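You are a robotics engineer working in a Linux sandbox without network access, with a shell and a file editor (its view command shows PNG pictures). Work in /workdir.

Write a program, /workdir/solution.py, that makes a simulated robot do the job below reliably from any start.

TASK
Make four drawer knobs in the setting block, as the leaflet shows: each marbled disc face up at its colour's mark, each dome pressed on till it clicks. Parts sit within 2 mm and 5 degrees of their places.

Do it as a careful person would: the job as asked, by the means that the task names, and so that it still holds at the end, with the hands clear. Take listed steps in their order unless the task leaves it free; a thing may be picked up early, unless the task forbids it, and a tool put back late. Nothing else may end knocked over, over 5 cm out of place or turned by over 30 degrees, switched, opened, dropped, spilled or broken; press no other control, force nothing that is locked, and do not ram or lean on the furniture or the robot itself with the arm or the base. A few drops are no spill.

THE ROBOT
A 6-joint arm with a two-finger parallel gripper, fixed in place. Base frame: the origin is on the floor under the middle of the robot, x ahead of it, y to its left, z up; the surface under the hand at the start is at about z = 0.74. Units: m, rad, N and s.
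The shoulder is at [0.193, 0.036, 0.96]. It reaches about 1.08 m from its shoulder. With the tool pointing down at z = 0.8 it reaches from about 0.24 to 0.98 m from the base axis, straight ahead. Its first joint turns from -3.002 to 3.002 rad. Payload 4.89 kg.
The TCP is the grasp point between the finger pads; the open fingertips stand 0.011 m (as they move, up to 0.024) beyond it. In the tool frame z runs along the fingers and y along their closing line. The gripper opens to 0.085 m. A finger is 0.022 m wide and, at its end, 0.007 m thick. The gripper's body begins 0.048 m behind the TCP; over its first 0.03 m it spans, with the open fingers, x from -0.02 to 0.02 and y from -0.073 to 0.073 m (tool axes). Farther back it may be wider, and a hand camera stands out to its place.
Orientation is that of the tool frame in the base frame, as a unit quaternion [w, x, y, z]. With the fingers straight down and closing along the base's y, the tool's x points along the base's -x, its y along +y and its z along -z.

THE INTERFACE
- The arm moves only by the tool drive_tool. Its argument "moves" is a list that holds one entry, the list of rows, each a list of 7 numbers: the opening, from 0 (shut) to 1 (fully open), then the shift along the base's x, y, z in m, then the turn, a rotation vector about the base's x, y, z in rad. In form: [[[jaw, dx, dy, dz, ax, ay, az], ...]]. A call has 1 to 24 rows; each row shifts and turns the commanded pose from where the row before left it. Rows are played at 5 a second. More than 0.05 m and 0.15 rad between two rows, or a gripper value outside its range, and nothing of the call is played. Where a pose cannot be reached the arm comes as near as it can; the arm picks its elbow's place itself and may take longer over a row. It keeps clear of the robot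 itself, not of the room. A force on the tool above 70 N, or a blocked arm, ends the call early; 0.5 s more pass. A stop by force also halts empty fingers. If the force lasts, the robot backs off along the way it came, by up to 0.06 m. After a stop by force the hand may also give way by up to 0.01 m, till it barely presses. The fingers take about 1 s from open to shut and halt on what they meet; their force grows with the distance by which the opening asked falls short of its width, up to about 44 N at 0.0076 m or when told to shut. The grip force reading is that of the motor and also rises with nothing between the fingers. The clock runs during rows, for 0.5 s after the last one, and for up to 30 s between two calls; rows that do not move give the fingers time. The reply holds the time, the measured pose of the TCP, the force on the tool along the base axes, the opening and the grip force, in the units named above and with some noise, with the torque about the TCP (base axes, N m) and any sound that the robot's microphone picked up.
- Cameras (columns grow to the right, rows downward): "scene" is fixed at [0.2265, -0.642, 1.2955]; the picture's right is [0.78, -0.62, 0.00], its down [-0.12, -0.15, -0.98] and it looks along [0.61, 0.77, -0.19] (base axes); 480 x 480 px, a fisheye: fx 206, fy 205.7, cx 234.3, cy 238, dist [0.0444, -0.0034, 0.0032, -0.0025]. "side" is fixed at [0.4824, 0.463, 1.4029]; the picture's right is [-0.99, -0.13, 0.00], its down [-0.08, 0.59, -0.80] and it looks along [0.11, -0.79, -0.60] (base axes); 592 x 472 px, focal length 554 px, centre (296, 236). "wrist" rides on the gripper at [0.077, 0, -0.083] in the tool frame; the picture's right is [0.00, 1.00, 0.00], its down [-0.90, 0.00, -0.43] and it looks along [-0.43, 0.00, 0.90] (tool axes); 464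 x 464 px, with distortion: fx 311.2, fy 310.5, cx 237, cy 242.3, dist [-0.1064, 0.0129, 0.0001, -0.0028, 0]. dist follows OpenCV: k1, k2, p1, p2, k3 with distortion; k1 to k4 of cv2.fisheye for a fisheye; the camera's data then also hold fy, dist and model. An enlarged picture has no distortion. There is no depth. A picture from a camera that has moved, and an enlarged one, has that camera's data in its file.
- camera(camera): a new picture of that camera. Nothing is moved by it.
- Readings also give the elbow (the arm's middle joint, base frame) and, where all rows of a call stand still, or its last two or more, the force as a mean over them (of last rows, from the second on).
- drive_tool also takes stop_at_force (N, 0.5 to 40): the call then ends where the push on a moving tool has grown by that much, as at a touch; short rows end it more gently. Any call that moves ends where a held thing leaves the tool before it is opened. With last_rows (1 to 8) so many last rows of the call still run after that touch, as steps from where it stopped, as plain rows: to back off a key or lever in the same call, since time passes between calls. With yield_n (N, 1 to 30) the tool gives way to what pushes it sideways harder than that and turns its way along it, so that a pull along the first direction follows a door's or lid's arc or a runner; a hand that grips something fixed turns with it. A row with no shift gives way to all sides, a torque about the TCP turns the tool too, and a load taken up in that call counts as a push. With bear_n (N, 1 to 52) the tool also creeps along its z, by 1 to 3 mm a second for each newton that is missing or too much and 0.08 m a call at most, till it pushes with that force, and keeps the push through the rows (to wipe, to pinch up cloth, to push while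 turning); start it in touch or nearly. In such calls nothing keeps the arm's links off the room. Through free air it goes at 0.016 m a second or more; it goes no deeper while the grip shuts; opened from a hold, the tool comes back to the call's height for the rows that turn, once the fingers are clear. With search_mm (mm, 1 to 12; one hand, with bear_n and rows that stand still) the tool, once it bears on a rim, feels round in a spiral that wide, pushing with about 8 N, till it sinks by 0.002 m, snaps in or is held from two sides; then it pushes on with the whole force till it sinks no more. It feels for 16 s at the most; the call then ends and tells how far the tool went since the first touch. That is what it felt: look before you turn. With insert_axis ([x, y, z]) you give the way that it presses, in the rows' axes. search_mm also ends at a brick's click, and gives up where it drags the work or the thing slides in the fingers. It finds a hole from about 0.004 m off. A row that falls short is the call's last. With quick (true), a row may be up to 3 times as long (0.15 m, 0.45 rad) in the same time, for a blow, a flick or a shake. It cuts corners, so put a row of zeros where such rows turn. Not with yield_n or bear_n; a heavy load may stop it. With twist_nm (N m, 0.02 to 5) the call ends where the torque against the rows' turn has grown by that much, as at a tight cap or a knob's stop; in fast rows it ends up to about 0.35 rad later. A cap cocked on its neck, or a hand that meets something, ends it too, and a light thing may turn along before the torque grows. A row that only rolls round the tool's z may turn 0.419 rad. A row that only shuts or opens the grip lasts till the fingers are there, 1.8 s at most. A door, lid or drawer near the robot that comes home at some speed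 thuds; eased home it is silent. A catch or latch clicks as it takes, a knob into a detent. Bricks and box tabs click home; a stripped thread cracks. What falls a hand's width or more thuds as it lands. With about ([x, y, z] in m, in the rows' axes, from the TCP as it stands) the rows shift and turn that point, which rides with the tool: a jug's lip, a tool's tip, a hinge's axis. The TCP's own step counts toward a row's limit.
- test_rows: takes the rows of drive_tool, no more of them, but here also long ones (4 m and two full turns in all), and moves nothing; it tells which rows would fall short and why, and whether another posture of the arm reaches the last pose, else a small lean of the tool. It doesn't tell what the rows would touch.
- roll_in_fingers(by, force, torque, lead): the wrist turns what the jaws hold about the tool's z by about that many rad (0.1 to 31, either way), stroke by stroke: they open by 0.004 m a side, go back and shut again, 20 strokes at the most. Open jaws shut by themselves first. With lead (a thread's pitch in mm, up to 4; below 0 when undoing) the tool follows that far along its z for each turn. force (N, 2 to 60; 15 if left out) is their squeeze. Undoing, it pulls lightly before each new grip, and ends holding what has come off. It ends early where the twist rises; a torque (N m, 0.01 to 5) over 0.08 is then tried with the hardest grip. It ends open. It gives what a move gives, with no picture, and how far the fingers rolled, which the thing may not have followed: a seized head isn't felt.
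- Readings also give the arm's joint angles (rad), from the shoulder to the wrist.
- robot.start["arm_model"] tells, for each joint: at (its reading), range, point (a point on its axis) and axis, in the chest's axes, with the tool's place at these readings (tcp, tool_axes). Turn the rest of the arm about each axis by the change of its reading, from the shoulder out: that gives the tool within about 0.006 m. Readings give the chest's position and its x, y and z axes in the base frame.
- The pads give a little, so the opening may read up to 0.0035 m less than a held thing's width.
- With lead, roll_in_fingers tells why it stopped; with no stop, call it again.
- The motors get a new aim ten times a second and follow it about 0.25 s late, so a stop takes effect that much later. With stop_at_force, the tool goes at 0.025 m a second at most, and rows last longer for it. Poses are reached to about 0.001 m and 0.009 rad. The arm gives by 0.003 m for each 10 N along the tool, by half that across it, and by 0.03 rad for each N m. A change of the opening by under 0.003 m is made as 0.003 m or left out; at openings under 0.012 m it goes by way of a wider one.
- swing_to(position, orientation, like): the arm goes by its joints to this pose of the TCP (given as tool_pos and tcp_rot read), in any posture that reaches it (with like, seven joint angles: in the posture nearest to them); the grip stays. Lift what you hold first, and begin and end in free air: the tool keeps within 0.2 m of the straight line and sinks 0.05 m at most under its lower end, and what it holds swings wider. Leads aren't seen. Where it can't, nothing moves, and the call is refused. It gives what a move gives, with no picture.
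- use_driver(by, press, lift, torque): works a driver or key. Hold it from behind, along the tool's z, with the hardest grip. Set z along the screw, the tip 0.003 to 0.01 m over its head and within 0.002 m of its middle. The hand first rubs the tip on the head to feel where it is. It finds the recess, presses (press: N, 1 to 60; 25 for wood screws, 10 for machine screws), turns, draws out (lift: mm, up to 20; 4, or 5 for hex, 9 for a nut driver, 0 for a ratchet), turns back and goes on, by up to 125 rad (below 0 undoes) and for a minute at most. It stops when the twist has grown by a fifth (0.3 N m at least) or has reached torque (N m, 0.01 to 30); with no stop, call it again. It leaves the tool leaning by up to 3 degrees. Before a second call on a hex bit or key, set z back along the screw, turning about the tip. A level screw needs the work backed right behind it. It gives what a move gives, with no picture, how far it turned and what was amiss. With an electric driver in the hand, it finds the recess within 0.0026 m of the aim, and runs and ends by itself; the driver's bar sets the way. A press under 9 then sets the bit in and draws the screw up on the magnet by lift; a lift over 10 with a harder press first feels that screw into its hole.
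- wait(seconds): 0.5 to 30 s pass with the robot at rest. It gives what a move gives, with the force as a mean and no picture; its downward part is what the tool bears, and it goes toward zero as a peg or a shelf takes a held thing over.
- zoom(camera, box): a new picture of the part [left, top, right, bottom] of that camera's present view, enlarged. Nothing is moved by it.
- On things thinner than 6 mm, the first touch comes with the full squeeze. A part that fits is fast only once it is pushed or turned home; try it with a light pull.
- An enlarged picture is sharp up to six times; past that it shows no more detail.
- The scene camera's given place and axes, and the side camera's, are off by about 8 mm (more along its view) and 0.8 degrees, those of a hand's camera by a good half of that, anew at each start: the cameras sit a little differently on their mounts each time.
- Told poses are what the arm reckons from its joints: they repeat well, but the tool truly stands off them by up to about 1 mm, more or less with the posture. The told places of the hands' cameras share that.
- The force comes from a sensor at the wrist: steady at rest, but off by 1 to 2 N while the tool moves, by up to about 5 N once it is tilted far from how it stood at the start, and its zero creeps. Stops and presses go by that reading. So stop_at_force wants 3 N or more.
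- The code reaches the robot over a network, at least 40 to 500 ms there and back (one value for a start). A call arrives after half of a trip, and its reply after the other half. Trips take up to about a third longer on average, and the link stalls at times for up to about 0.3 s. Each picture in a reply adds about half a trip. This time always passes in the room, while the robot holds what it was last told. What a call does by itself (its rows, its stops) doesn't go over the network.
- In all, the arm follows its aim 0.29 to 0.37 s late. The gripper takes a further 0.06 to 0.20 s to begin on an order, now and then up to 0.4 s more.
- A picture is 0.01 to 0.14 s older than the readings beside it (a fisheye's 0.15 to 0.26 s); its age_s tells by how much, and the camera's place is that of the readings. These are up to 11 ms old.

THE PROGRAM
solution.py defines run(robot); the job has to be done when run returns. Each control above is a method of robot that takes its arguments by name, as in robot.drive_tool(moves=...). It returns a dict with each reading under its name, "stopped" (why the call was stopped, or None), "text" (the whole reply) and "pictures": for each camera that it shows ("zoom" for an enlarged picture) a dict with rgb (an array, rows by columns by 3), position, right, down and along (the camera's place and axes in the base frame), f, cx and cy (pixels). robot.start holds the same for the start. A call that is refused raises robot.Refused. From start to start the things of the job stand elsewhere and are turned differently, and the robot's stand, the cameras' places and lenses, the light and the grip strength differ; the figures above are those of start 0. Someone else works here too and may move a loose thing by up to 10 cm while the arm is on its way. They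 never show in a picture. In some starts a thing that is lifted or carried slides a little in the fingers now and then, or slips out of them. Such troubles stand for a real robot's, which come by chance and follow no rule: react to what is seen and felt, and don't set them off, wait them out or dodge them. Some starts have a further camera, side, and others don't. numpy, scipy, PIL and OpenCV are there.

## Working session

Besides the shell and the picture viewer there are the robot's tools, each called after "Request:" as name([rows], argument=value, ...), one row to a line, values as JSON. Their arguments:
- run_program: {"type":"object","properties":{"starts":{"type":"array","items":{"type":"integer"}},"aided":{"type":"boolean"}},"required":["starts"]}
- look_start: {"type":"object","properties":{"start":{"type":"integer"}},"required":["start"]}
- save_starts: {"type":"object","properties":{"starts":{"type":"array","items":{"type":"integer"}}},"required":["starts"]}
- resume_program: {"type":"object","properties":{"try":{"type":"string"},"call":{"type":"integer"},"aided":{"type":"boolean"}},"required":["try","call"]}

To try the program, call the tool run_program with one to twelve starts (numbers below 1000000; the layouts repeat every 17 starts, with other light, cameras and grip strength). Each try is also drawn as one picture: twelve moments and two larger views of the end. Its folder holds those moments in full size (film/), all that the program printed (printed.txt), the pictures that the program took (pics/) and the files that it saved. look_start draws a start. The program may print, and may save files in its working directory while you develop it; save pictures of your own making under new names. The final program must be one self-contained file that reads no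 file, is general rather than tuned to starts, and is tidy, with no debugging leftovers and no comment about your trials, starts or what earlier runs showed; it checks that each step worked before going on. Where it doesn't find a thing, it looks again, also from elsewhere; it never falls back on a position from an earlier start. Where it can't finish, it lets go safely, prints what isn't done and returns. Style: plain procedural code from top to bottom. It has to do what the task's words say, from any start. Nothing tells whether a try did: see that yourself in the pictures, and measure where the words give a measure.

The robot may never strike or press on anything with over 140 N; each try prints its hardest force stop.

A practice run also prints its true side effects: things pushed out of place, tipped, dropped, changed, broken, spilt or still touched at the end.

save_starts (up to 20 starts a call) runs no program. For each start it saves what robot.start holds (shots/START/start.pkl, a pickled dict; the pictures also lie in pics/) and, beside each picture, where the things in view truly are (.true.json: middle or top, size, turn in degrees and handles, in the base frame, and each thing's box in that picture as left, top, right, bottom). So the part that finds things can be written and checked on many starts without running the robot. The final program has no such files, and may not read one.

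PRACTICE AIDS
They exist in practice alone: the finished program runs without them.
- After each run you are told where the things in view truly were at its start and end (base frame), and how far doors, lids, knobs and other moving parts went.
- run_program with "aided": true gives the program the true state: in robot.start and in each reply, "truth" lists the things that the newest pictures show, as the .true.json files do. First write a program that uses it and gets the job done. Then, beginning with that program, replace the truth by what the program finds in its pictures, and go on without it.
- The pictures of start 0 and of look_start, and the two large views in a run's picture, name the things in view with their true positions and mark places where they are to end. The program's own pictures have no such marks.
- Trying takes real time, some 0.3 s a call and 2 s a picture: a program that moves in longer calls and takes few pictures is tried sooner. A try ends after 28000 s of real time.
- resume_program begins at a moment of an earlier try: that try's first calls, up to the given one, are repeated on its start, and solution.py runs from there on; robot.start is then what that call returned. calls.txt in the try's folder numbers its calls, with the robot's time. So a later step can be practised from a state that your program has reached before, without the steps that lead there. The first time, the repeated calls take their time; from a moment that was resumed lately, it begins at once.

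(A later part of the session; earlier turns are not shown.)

```bash
cd /workdir && wc -l src/* && cat /tmp/sc.py
```

```text
  141 src/a_geom.py
  315 src/b_vision.py
  158 src/c_find.py
  144 src/d_room.py
  196 src/e_arm.py
  204 src/f_survey.py
  455 src/g_task.py
 1613 total
_CAP = 260
def _scenario(job):
    job.begun = None; job.falls = [job.last_seen]
    fit_all(job, 'disc')
```

```bash
cd /workdir && cat src/a_*.py src/b_*.py
```

```text
"""Makes four drawer knobs in the setting block: blanks, then discs, then domes.

Everything is found with the wrist camera, by fitting the known shapes of the parts to the
edges in its pictures.  A part's pose is six numbers: its middle and its axis (the way that
points up in the finished knob).  The pose of a flat thing is x, y, z and its turn.
"""
import contextlib
import itertools
import math
from types import SimpleNamespace

import cv2
import numpy as np
from scipy.optimize import least_squares
from scipy.spatial.transform import Rotation

# ---------------------------------------------------------------- the things of the job

UP = np.array([0.0, 0.0, 1.0])
HUES = {'gold': 38, 'teal': 188, 'purple': 260, 'pink': 330}

# The block's pose is the middle of its row of holes, on its top; the marks lie toward -y.
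BLOCK_HEIGHT = 0.032
BLOCK_X, BLOCK_Y = (-0.125, 0.125), (-0.049, 0.035)
HOLE_X = (np.arange(4) - 1.5) * 0.062
HOLE_RADIUS, HOLE_DEPTH = 0.00728, 0.0145
MARK_Y, MARK_HALF_LENGTH, MARK_HALF_WIDTH = -0.039, 0.01885, 0.007

CUP_DEPTH = 0.009

# A board's pose is its middle on the table.  One bears the rack and the discs, one the domes.
BOARD_X, BOARD_Y, BOARD_HEIGHT = (-0.1193, 0.1193), (-0.0673, 0.0673), 0.009
RACK_X, RACK_Y, RACK_TOP = (-0.112, 0.112), (0.0185, 0.0575), 0.021
PEG_RADIUS, PEG_TOP = 0.011, 0.018
PEGS = {'rack': [(x, -0.038) for x in (-0.087, -0.029, 0.029, 0.087)],
        'domes': [(x, y) for x in (-0.059, 0.030) for y in (-0.038, 0.038)]}

# The leaflet's pose is the middle of its lower edge; it leans back toward +y.
LEAFLET_HALF_WIDTH, LEAFLET_LEAN, LEAFLET_DEPTH, LEAFLET_HEIGHT = 0.211, 0.15, 0.2, 0.265

# Round things.  Profiles are (radius, height over the middle) in mm; wall is the straight
# part that the fingers take; rings are further edges seen from above, with the half of each
# that shows well: the one nearer to the camera (1), the farther one (-1) or both (0).
SHAPES = {
    'blank': SimpleNamespace(
        radius=0.0194, half=0.01675, wall=(0.0045, 0.0163), toppled=(1.03, 12),
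        body=[(19.15, 4.15), (19.45, 5.3), (19.45, 16.25), (18.95, 16.75)],
        stem=[(6.4, -16.75), (7.0, -16.1), (7.0, 4.0)], rings=[(17.2, 16.05, -1)]),
    'disc': SimpleNamespace(
        radius=0.0165, half=0.002, wall=(-0.002, 0.002), toppled=(0.45, 4),
        body=[(16.4, -2.0), (16.4, 2.0)], stem=[], rings=[(16.35, 2.0, 1)]),
    'dome': SimpleNamespace(
        radius=0.0169, half=0.0083, wall=(-0.0077, 0.003), toppled=(1.57, 7),
        body=[(16.2, -8.3), (16.85, -7.7), (16.85, 3.0), (16.45, 4.05), (15.3, 5.25), (13.2, 6.45),
              (10.0, 7.4), (4.4, 8.3)], stem=[], rings=[]),
}
CUP_RINGS = [(17.9, 16.75, 1), (17.2, 16.05, 0), (17.15, 7.75, 0)]
RIM_RINGS = [(17.9, 16.75, 1), (19.45, 16.25, 1)]

HOME = {'blank': 'rack', 'disc': 'rack', 'dome': 'domes'}

# Tilts at which a part may be let go on the table, best first.  It then stands, falls upright
# or lies so that the next grasp can turn it further.
RESTING_TILTS = {'blank': (0, 1.03, 1.3, 1.5), 'disc': (0, 0.5, 1.0, 1.3, 1.4),
                 'dome': (0, 0.25, 0.5, math.pi / 2)}

# ---------------------------------------------------------------- the robot

FULL_GAP, PAD_HALF_WIDTH = 0.085, 0.011
HAND_LENGTH, WRIST_LENGTH, WRIST_OFFSET = 0.242, 0.1, 0.134
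UPPER_ARM, FOREARM = 0.425, 0.392
JOINT_STEP = math.radians(0.1)
PLAY = 0.008            # how much wider than a part the fingers open round it
TRAVEL_HEIGHT = 0.078   # the empty fingers travel this far over the table, above finished knobs
LOOSE_HEIGHT = 0.04     # a carried part keeps over this height, which no part on the table reaches
LANE = 0.075            # parts are carried along the block this far from its row of holes
CLUTTER_HEIGHT = 0.2    # what the arm allows for beyond the work

# How far the numbers of a part's pose are varied in a fit.
COARSE, FINE = (0.002,) * 3 + (0.15,) * 3, (0.001,) * 3 + (0.06,) * 3

rng = np.random.default_rng(0)


class Setback(Exception):
    """A step did not work; the job goes on after a new look."""


# ---------------------------------------------------------------- geometry

def unit(v):
    return v / (np.linalg.norm(v, axis=-1, keepdims=True) + 1e-12)


def wrap(angle):
    return (angle + math.pi) % (2 * math.pi) - math.pi


def heading(yaw):
    """The level unit vector (or vectors) at this turn."""
    return np.stack([np.cos(yaw), np.sin(yaw), 0 * np.asarray(yaw, float)], -1)


def turn_of(rotvec):
    return Rotation.from_rotvec(rotvec).as_matrix()


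def rotvec_of(matrix):
    return Rotation.from_matrix(matrix).as_rotvec()


def angle_between(a, b):
    return math.acos(np.clip(unit(a) @ unit(b), -1, 1))


def flat_distance(a, b):
    return np.linalg.norm(np.asarray(a)[..., :2] - np.asarray(b)[..., :2], axis=-1)


def frame_about(axis):
    """Axes whose third is the given one and whose second is level."""
    side = unit(np.cross(UP, axis)) if abs(axis[2]) < 0.9999 else np.array([0.0, 1.0, 0.0])
    return np.array([np.cross(side, axis), side, axis]).T


def from_frame(frame, points):
    """Points given in a flat thing's frame, in the base frame."""
    return np.asarray(points) @ turn_of(frame[3] * UP).T + frame[:3]


def to_frame(frame, points):
    return (np.asarray(points) - frame[:3]) @ turn_of(frame[3] * UP)


def grid_round(centre, reach, step):
    """A level square grid of points."""
    line = np.arange(-reach, reach + step / 2, step)
    x, y = np.meshgrid(line, line)
    return np.stack([x, y, 0 * x], -1) + centre


# ---------------------------------------------------------------- pictures

def make_view(picture, mount):
    """An enlarged picture with its camera, corrected by the mount's shift and turn."""
    axes = np.array([picture['right'], picture['down'], picture['along']]).T
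    return SimpleNamespace(
        picture=picture, rgb=picture['rgb'], f=picture['f'], cache={},
        centre=np.array([picture['cx'], picture['cy']]) - 0.5,
        eye=picture['position'] + axes @ mount[:3], axes=axes @ turn_of(mount[3:]))


def project(view, points):
    local = (points - view.eye) @ view.axes
    return view.centre + view.f * local[..., :2] / np.maximum(local[..., 2:], 1e-3)


def rays(view, pixels):
    flat = (np.asarray(pixels) - view.centre) / view.f
    return unit(np.concatenate([flat, np.ones_like(flat[..., :1])], -1) @ view.axes.T)


def on_plane(view, pixels, z):
    ray = rays(view, pixels)
    return view.eye + ray * (z - view.eye[2]) / np.minimum(ray[..., 2:], -0.05)


def pixel_index(view, pixels):
    """Row, column, and whether the place lies in the picture."""
    top = np.array(view.rgb.shape[1::-1]) - 3
    index = np.rint(np.clip(pixels, 2, top)).astype(int)
    return index[..., 1], index[..., 0], ((pixels > 2) & (pixels < top)).all(-1)


def log_image(view):
    if 'log' not in view.cache:
        view.cache['log'] = np.log(view.rgb.astype(np.float32) + 25)
    return view.cache['log']


def blueness(view):
    """High on the clear domes, low on wood and lowest on brass, in light and shade alike."""
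    if 'blue' not in view.cache:
        image = log_image(view)
        view.cache['blue'] = cv2.GaussianBlur(image[..., 2] - image[..., 0], (0, 0), 1.2)
    return view.cache['blue']


def colour_masks(view):
    """Where the picture shows each of the four colours."""
    if 'colours' not in view.cache:
        smooth = cv2.GaussianBlur(view.rgb.astype(np.float32) / 255, (0, 0), 0.7)
        hue, saturation, value = cv2.split(cv2.cvtColor(smooth, cv2.COLOR_RGB2HSV))
        view.cache['colours'] = {
            name: (abs((hue - middle + 180) % 360 - 180) < 24) & (value > 0.12)
            & (saturation > (0.58 if name == 'gold' else 0.3)) for name, middle in HUES.items()}
    return view.cache['colours']


def colour_shares(view, points):
    row, column, _ = pixel_index(view, project(view, points))
    return {name: mask[row, column].mean() for name, mask in colour_masks(view).items()}


def edge_maps(view, spread):
    """For twelve directions: how sure an edge lies within spread pixels, from 0 to 1."""
    if 'edges' not in view.cache:
        smooth = cv2.GaussianBlur(log_image(view), (0, 0), 0.8)
        gx, gy = (cv2.Sobel(smooth, -1, 1 - k, k, scale=1 / 8) for k in (0, 1))
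        y, x = np.mgrid[-5:6, -5:6]
        slopes, peaks = [], []
        for c, s, _ in heading(np.arange(12) * math.pi / 12):
            kernel = np.exp(-(x * c + y * s) ** 2 / 0.7 - (y * c - x * s) ** 2 / 10)
            slope = cv2.filter2D(gx * float(c) + gy * float(s), -1, kernel / kernel.sum())
            slope = np.sqrt(cv2.transform(slope * slope, np.ones((1, 3))))
            sides = [np.roll(slope, (round(k * s), round(k * c)), (0, 1)) for k in (-4, 4)]
            slopes.append(slope)
            peaks.append(slope - np.minimum(*sides))
        slopes = np.array(slopes)
        noise = float(np.quantile(slopes[:, ::4, ::4], 0.4)) + 0.0005
        sure = np.clip((np.array(peaks) - 2 * noise) / (2 * noise + 0.008), 0, 1)
        view.cache['edges'] = sure * (slopes / (slopes.max(0) + 1e-9)) ** 3
    spread = max(1, round(spread))
    if spread not in view.cache:
        disk = cv2.getStructuringElement(cv2.MORPH_ELLIPSE, (2 * spread - 1,) * 2)
        view.cache[spread] = np.array([cv2.GaussianBlur(cv2.dilate(layer, disk), (0, 0), 0.6 * spread)
                                       for layer in view.cache['edges']])
    return view.cache[spread]


# ---------------------------------------------------------------- outlines
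# A model takes a view and many poses.  For each it gives points on the edges that should
# show, the stretch of edge that each point stands for (zero if hidden; it runs clockwise
# as the camera sees it), and the step in blueness that is expected on crossing it inward.

def turned_outline(eye, poses, profile, count):
    """The outline of a convex body of revolution."""
    radius, height = np.array(profile).T / 1000
    middle, axis = poses[:, None, :3], unit(poses[:, None, 3:])
    above = ((eye - middle) * axis).sum(-1, keepdims=True)
    beside = eye - middle - above * axis
    distance = np.linalg.norm(beside, axis=-1, keepdims=True)
    near = unit(beside)
    side = np.cross(axis, near)
    angles = (np.arange(count)[:, None] + 0.5) * 2 * math.pi / count
    steep = (radius - distance * np.cos(angles)) / np.maximum((above - height) * np.sign(above), 1e-4)
    ring = steep.argmax(-1)[..., None]
    points = [middle + height[ring] * axis
              + radius[ring] * (np.cos(angles) * near + np.sin(angles) * side)]
    along = [(np.sin(angles) * near - np.cos(angles) * side)
             * np.sign(above) * radius[ring] * 2 * math.pi / count]
    wall = height[radius == radius.max()]
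    if len(wall) == 2:
        cosine = np.minimum(radius.max() / (distance + 1e-9), 1)
        pieces = math.ceil((wall[1] - wall[0]) * count / (2 * math.pi * radius.max()))
        length = (wall[1] - wall[0]) / pieces
        levels = wall[0] + (np.arange(pieces)[:, None] + 0.5) * length
        for sign in (-1, 1):
            outward = cosine * near + sign * np.sqrt(1 - cosine ** 2) * side
            points.append(middle + levels * axis + radius.max() * outward)
            along.append(-sign * length * axis * (cosine < 1) + 0 * levels)
    return np.concatenate(points, 1), np.concatenate(along, 1)


def part_model(kind, count, rings=None):
    shape = SHAPES[kind]
    tint = {'dome': 0.05, 'blank': -0.15}.get(kind, 0)

    def model(view, poses):
        middle, axis = poses[:, None, :3], unit(poses[:, None, 3:])
        above = ((view.eye - middle) * axis).sum(-1, keepdims=True)
        pieces = [(*turned_outline(view.eye, poses, shape.body, count), tint)]

        def off_axis(points, height):
            level = ((points - middle) * axis).sum(-1, keepdims=True)
            crossing = points + (view.eye - points) * (height - level) / np.maximum(above - level, 1e-4)
            return np.linalg.norm(crossing - middle - height * axis, axis=-1, keepdims=True)

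        for radius, height, side in rings or shape.rings:
            points, along = turned_outline(view.eye, poses, [(radius, height)], count)
            half = np.cos((np.arange(count) + 0.5) * 2 * math.pi / count) * side >= 0
            shows = (off_axis(points[:, half], shape.half) < radius / 999) & (above > shape.half + 0.02)
            pieces.append((points[:, half], along[:, half] * shows, 0))
        if shape.stem:
            points, along = turned_outline(view.eye, poses, shape.stem, count // 3)
            under = ((points - middle) * axis).sum(-1, keepdims=True) < shape.wall[0] - 0.001
            pieces.append((points, along * under * (off_axis(points, shape.wall[0]) > shape.radius), 0))
        return (np.concatenate([p[0] for p in pieces], 1), np.concatenate([p[1] for p in pieces], 1),
                np.concatenate([np.full(p[0].shape[1], p[2]) for p in pieces]))
    return model


def held_model(kind, count):
    """A part in the tool's frame, without the edges that run along the pads."""
    whole = part_model(kind, count, CUP_RINGS if kind == 'blank' else None)
    width = SHAPES[kind].radius * (0.95 if kind == 'blank' else 0.85)

    def model(view, poses):
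        points, along, tint = whole(view, poses)
        return points, along * (abs(points[..., 1:2] - poses[:, None, 1:2]) < width), tint
    return model


def near_side_model(kind, count):
    """The side of a blank that shows past a part held over it."""
    whole = part_model(kind, count, RIM_RINGS)

    def model(view, poses):
        points, along, tint = whole(view, poses)
        near = (points - poses[:, None, :3]) @ unit(np.cross(UP, view.axes[:, 0]))
        return points, along * (near[..., None] > -0.002), tint
    return model


def line_model(loops, feet=(), tint=0.0):
    """The model of closed lines on a level thing; of feet, only the sides facing the camera show."""
    starts = np.concatenate([*loops, *feet])
    ends = np.concatenate([np.roll(loop, -1, 0) for loop in (*loops, *feet)])
    always = np.arange(len(starts)) < sum(len(loop) for loop in loops)

    def model(view, poses):
        axes = turn_of(-poses[:, 3:] * UP)
        points, along = poses[:, None, :3] + (starts + ends) / 2 @ axes, (starts - ends) @ axes
        facing = (np.cross(UP, along) * (view.eye - points)).sum(-1) > 0
        return points, along * (always | facing)[..., None], np.full(len(starts), tint)
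    return model


def polygon(corners, step):
    return np.concatenate([np.linspace(a, b, round(np.linalg.norm(b - a) / step), endpoint=False)
                           for a, b in zip(np.array(corners), np.roll(corners, -1, 0))])


def rectangle(xs, ys, z=0.0, step=0.012):
    return polygon([(xs[0], ys[0], z), (xs[1], ys[0], z), (xs[1], ys[1], z), (xs[0], ys[1], z)], step)


def circle(centre, radius, count=20):
    angles = (np.arange(count) + 0.5) * 2 * math.pi / count - math.pi / 2
    return heading(angles) * radius / math.cos(math.pi / count) + centre


def block_model(holes, border=False):
    """The block's marks, with the given holes and, if asked, the border of its top."""
    straight = MARK_HALF_LENGTH - MARK_HALF_WIDTH
    half = np.concatenate([circle((straight, 0, 0), MARK_HALF_WIDTH)[:10],
                           [(x, MARK_HALF_WIDTH, 0) for x in np.linspace(straight, -straight, 9)[1:-1]]])
    loops = [np.concatenate([half, -half]) + (x, MARK_Y, 0) for x in HOLE_X]
    loops += [circle((HOLE_X[k], 0, 0), HOLE_RADIUS) for k in holes]
    return line_model(loops + ([rectangle(BLOCK_X, BLOCK_Y)] if border else []))


def board_details(name):
    if name == 'rack':
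        return [rectangle(RACK_X, RACK_Y, RACK_TOP)]
    return [circle((x, y, PEG_TOP), PEG_RADIUS, 10) for x, y in PEGS[name]]


def board_model(name):
    return line_model([rectangle(BOARD_X, BOARD_Y, BOARD_HEIGHT), *board_details(name)],
                      feet=[rectangle(BOARD_X, BOARD_Y)])


def leaflet_model():
    width, depth, height = LEAFLET_HALF_WIDTH, LEAFLET_LEAN, LEAFLET_HEIGHT
    return line_model([polygon([(-width, 0, 0), (width, 0, 0), (width, depth, height),
                                (-width, depth, height)], 0.04)])


# ---------------------------------------------------------------- fitting

def picture_outline(view, model, poses):
    """A model's edges in a picture: pixels, inward normals, lengths in pixels and tints."""
    points, along, tint = model(view, poses)
    pixels = project(view, points)
    stretch = (project(view, points + 0.01 * along) - pixels) * 100
    length = np.linalg.norm(stretch, axis=-1)
    return pixels, stretch[..., ::-1] * (-1, 1) / (length[..., None] + 1e-9), length, tint


def support(views, model, poses, tolerance):
    """For each pose, the share of the model's edges that the views show within the tolerance."""
    total = 0
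    for view in views:
        scale = view.f / max((poses[:, :3].mean(0) - view.eye) @ view.axes[:, 2], 0.05)
        pixels, inward, length, tint = picture_outline(view, model, poses)
        row, column, inside = pixel_index(view, pixels)
        direction = np.rint(np.arctan2(inward[..., 1], inward[..., 0]) * 12 / math.pi).astype(int) % 12
        found = edge_maps(view, min(tolerance * scale, 12))[direction, row, column]
        if tint.any():
            offset = inward * (2 + (tolerance + 0.0005) * scale)
            step = (blueness(view)[pixel_index(view, pixels + offset)[:2]]
                    - blueness(view)[pixel_index(view, pixels - offset)[:2]])
            agrees = np.where(tint == 0, 1, np.clip(step / np.where(tint == 0, 1, tint), -1, 1))
            found = found * (0.55 + 0.45 * agrees)
        total = total + (np.where(inside, found, 0.2) * length).sum(1) / (length.sum(1) + 1e-9)
    return total / len(views)


def search(views, model, seeds, jitter, tolerances, keep=6, apart=0.0):
    """Climbs from the best seeds to the poses with most support; gives them, best first."""
    scores = np.concatenate([support(views, model, seeds[k:k + 3000], tolerances[0])
                             for k in range(0, len(seeds), 3000)])
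    poses = []
    while len(poses) < keep and scores.max() > 0:
        poses.append(seeds[scores.argmax()])
        alike = (abs(seeds - poses[-1]) <= 2 * np.asarray(jitter) + 1e-9).all(1)
        scores[alike | (flat_distance(seeds, poses[-1]) < apart)] = -1
    poses = np.array(poses or seeds[:1])
    for tolerance in tolerances:
        for size in (1, 0.7, 0.5, 0.3):
            steps = rng.normal(size=(len(poses), 50, len(jitter))) * jitter
            steps[:, 0] = 0
            trials = poses[:, None] + steps * size * tolerance / tolerances[0]
            scores = support(views, model, trials.reshape(-1, len(jitter)), tolerance).reshape(-1, 50)
            poses = trials[np.arange(len(poses)), scores.argmax(1)]
    return poses[np.argsort(-scores.max(1))]


def nearest_edges(view, model, pose, reach):
    """For each model point, the picture's edge within reach pixels, its normal and its weight."""
    pixels, inward, length, _ = (item[0] for item in picture_outline(view, model, pose[None]))
    if 'smooth' not in view.cache:
        view.cache['smooth'] = cv2.GaussianBlur(view.rgb.astype(np.float32), (0, 0), 0.8)
    offsets = np.arange(-math.ceil(reach) - 1.5, math.ceil(reach) + 1.6, 0.5)
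    lines = pixels[:, None] + offsets[:, None] * inward[:, None]
    sideways = inward[:, None, ::-1] * (-1, 1)
    profile = sum(cv2.remap(view.cache['smooth'], (lines + k * sideways).astype(np.float32), None,
                            cv2.INTER_CUBIC, borderMode=cv2.BORDER_REPLICATE) for k in (-1.5, 0, 1.5))
    slope = np.linalg.norm(profile[:, 2:] - profile[:, :-2], axis=-1) / 3
    before, here, after, offsets = slope[:, :-2], slope[:, 1:-1], slope[:, 2:], offsets[2:-2]
    merit = (here >= before) * (here > after) * np.sqrt(here) * np.exp(-0.5 * (offsets / reach) ** 2)
    best = np.arange(len(pixels)), merit.argmax(1)
    bend = np.minimum(before[best] - 2 * here[best] + after[best], -1e-6)
    shift = offsets[best[1]] + np.clip(0.25 * (before[best] - after[best]) / bend, -0.5, 0.5)
    weight = np.minimum(here[best] / 6, 1) * (merit[best] > 0) * pixel_index(view, pixels)[2]
    return pixels + shift[:, None] * inward, inward, weight * np.minimum(length / length.mean(), 1)


def edge_errors(view, model, pose, edges):
    pixels, normals, weights = edges
    return ((project(view, model(view, pose[None])[0][0]) - pixels) * normals).sum(1) * weights


def refine(views, model, pose, slack, reaches=(4, 3, 2)):
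    """Fits a pose to the edges near it; slack tells how far each number may easily move."""
    slack, change = np.asarray(slack, float), np.zeros(len(pose))
    for reach in reaches:
        edges = [nearest_edges(view, model, pose + change * slack, reach) for view in views]
        change = least_squares(
            lambda c: np.concatenate([edge_errors(view, model, pose + c * slack, found)
                                      for view, found in zip(views, edges)] + [0.3 * c]),
            change, loss='cauchy', f_scale=reach / 3, max_nfev=12).x
    return pose + change * slack
```

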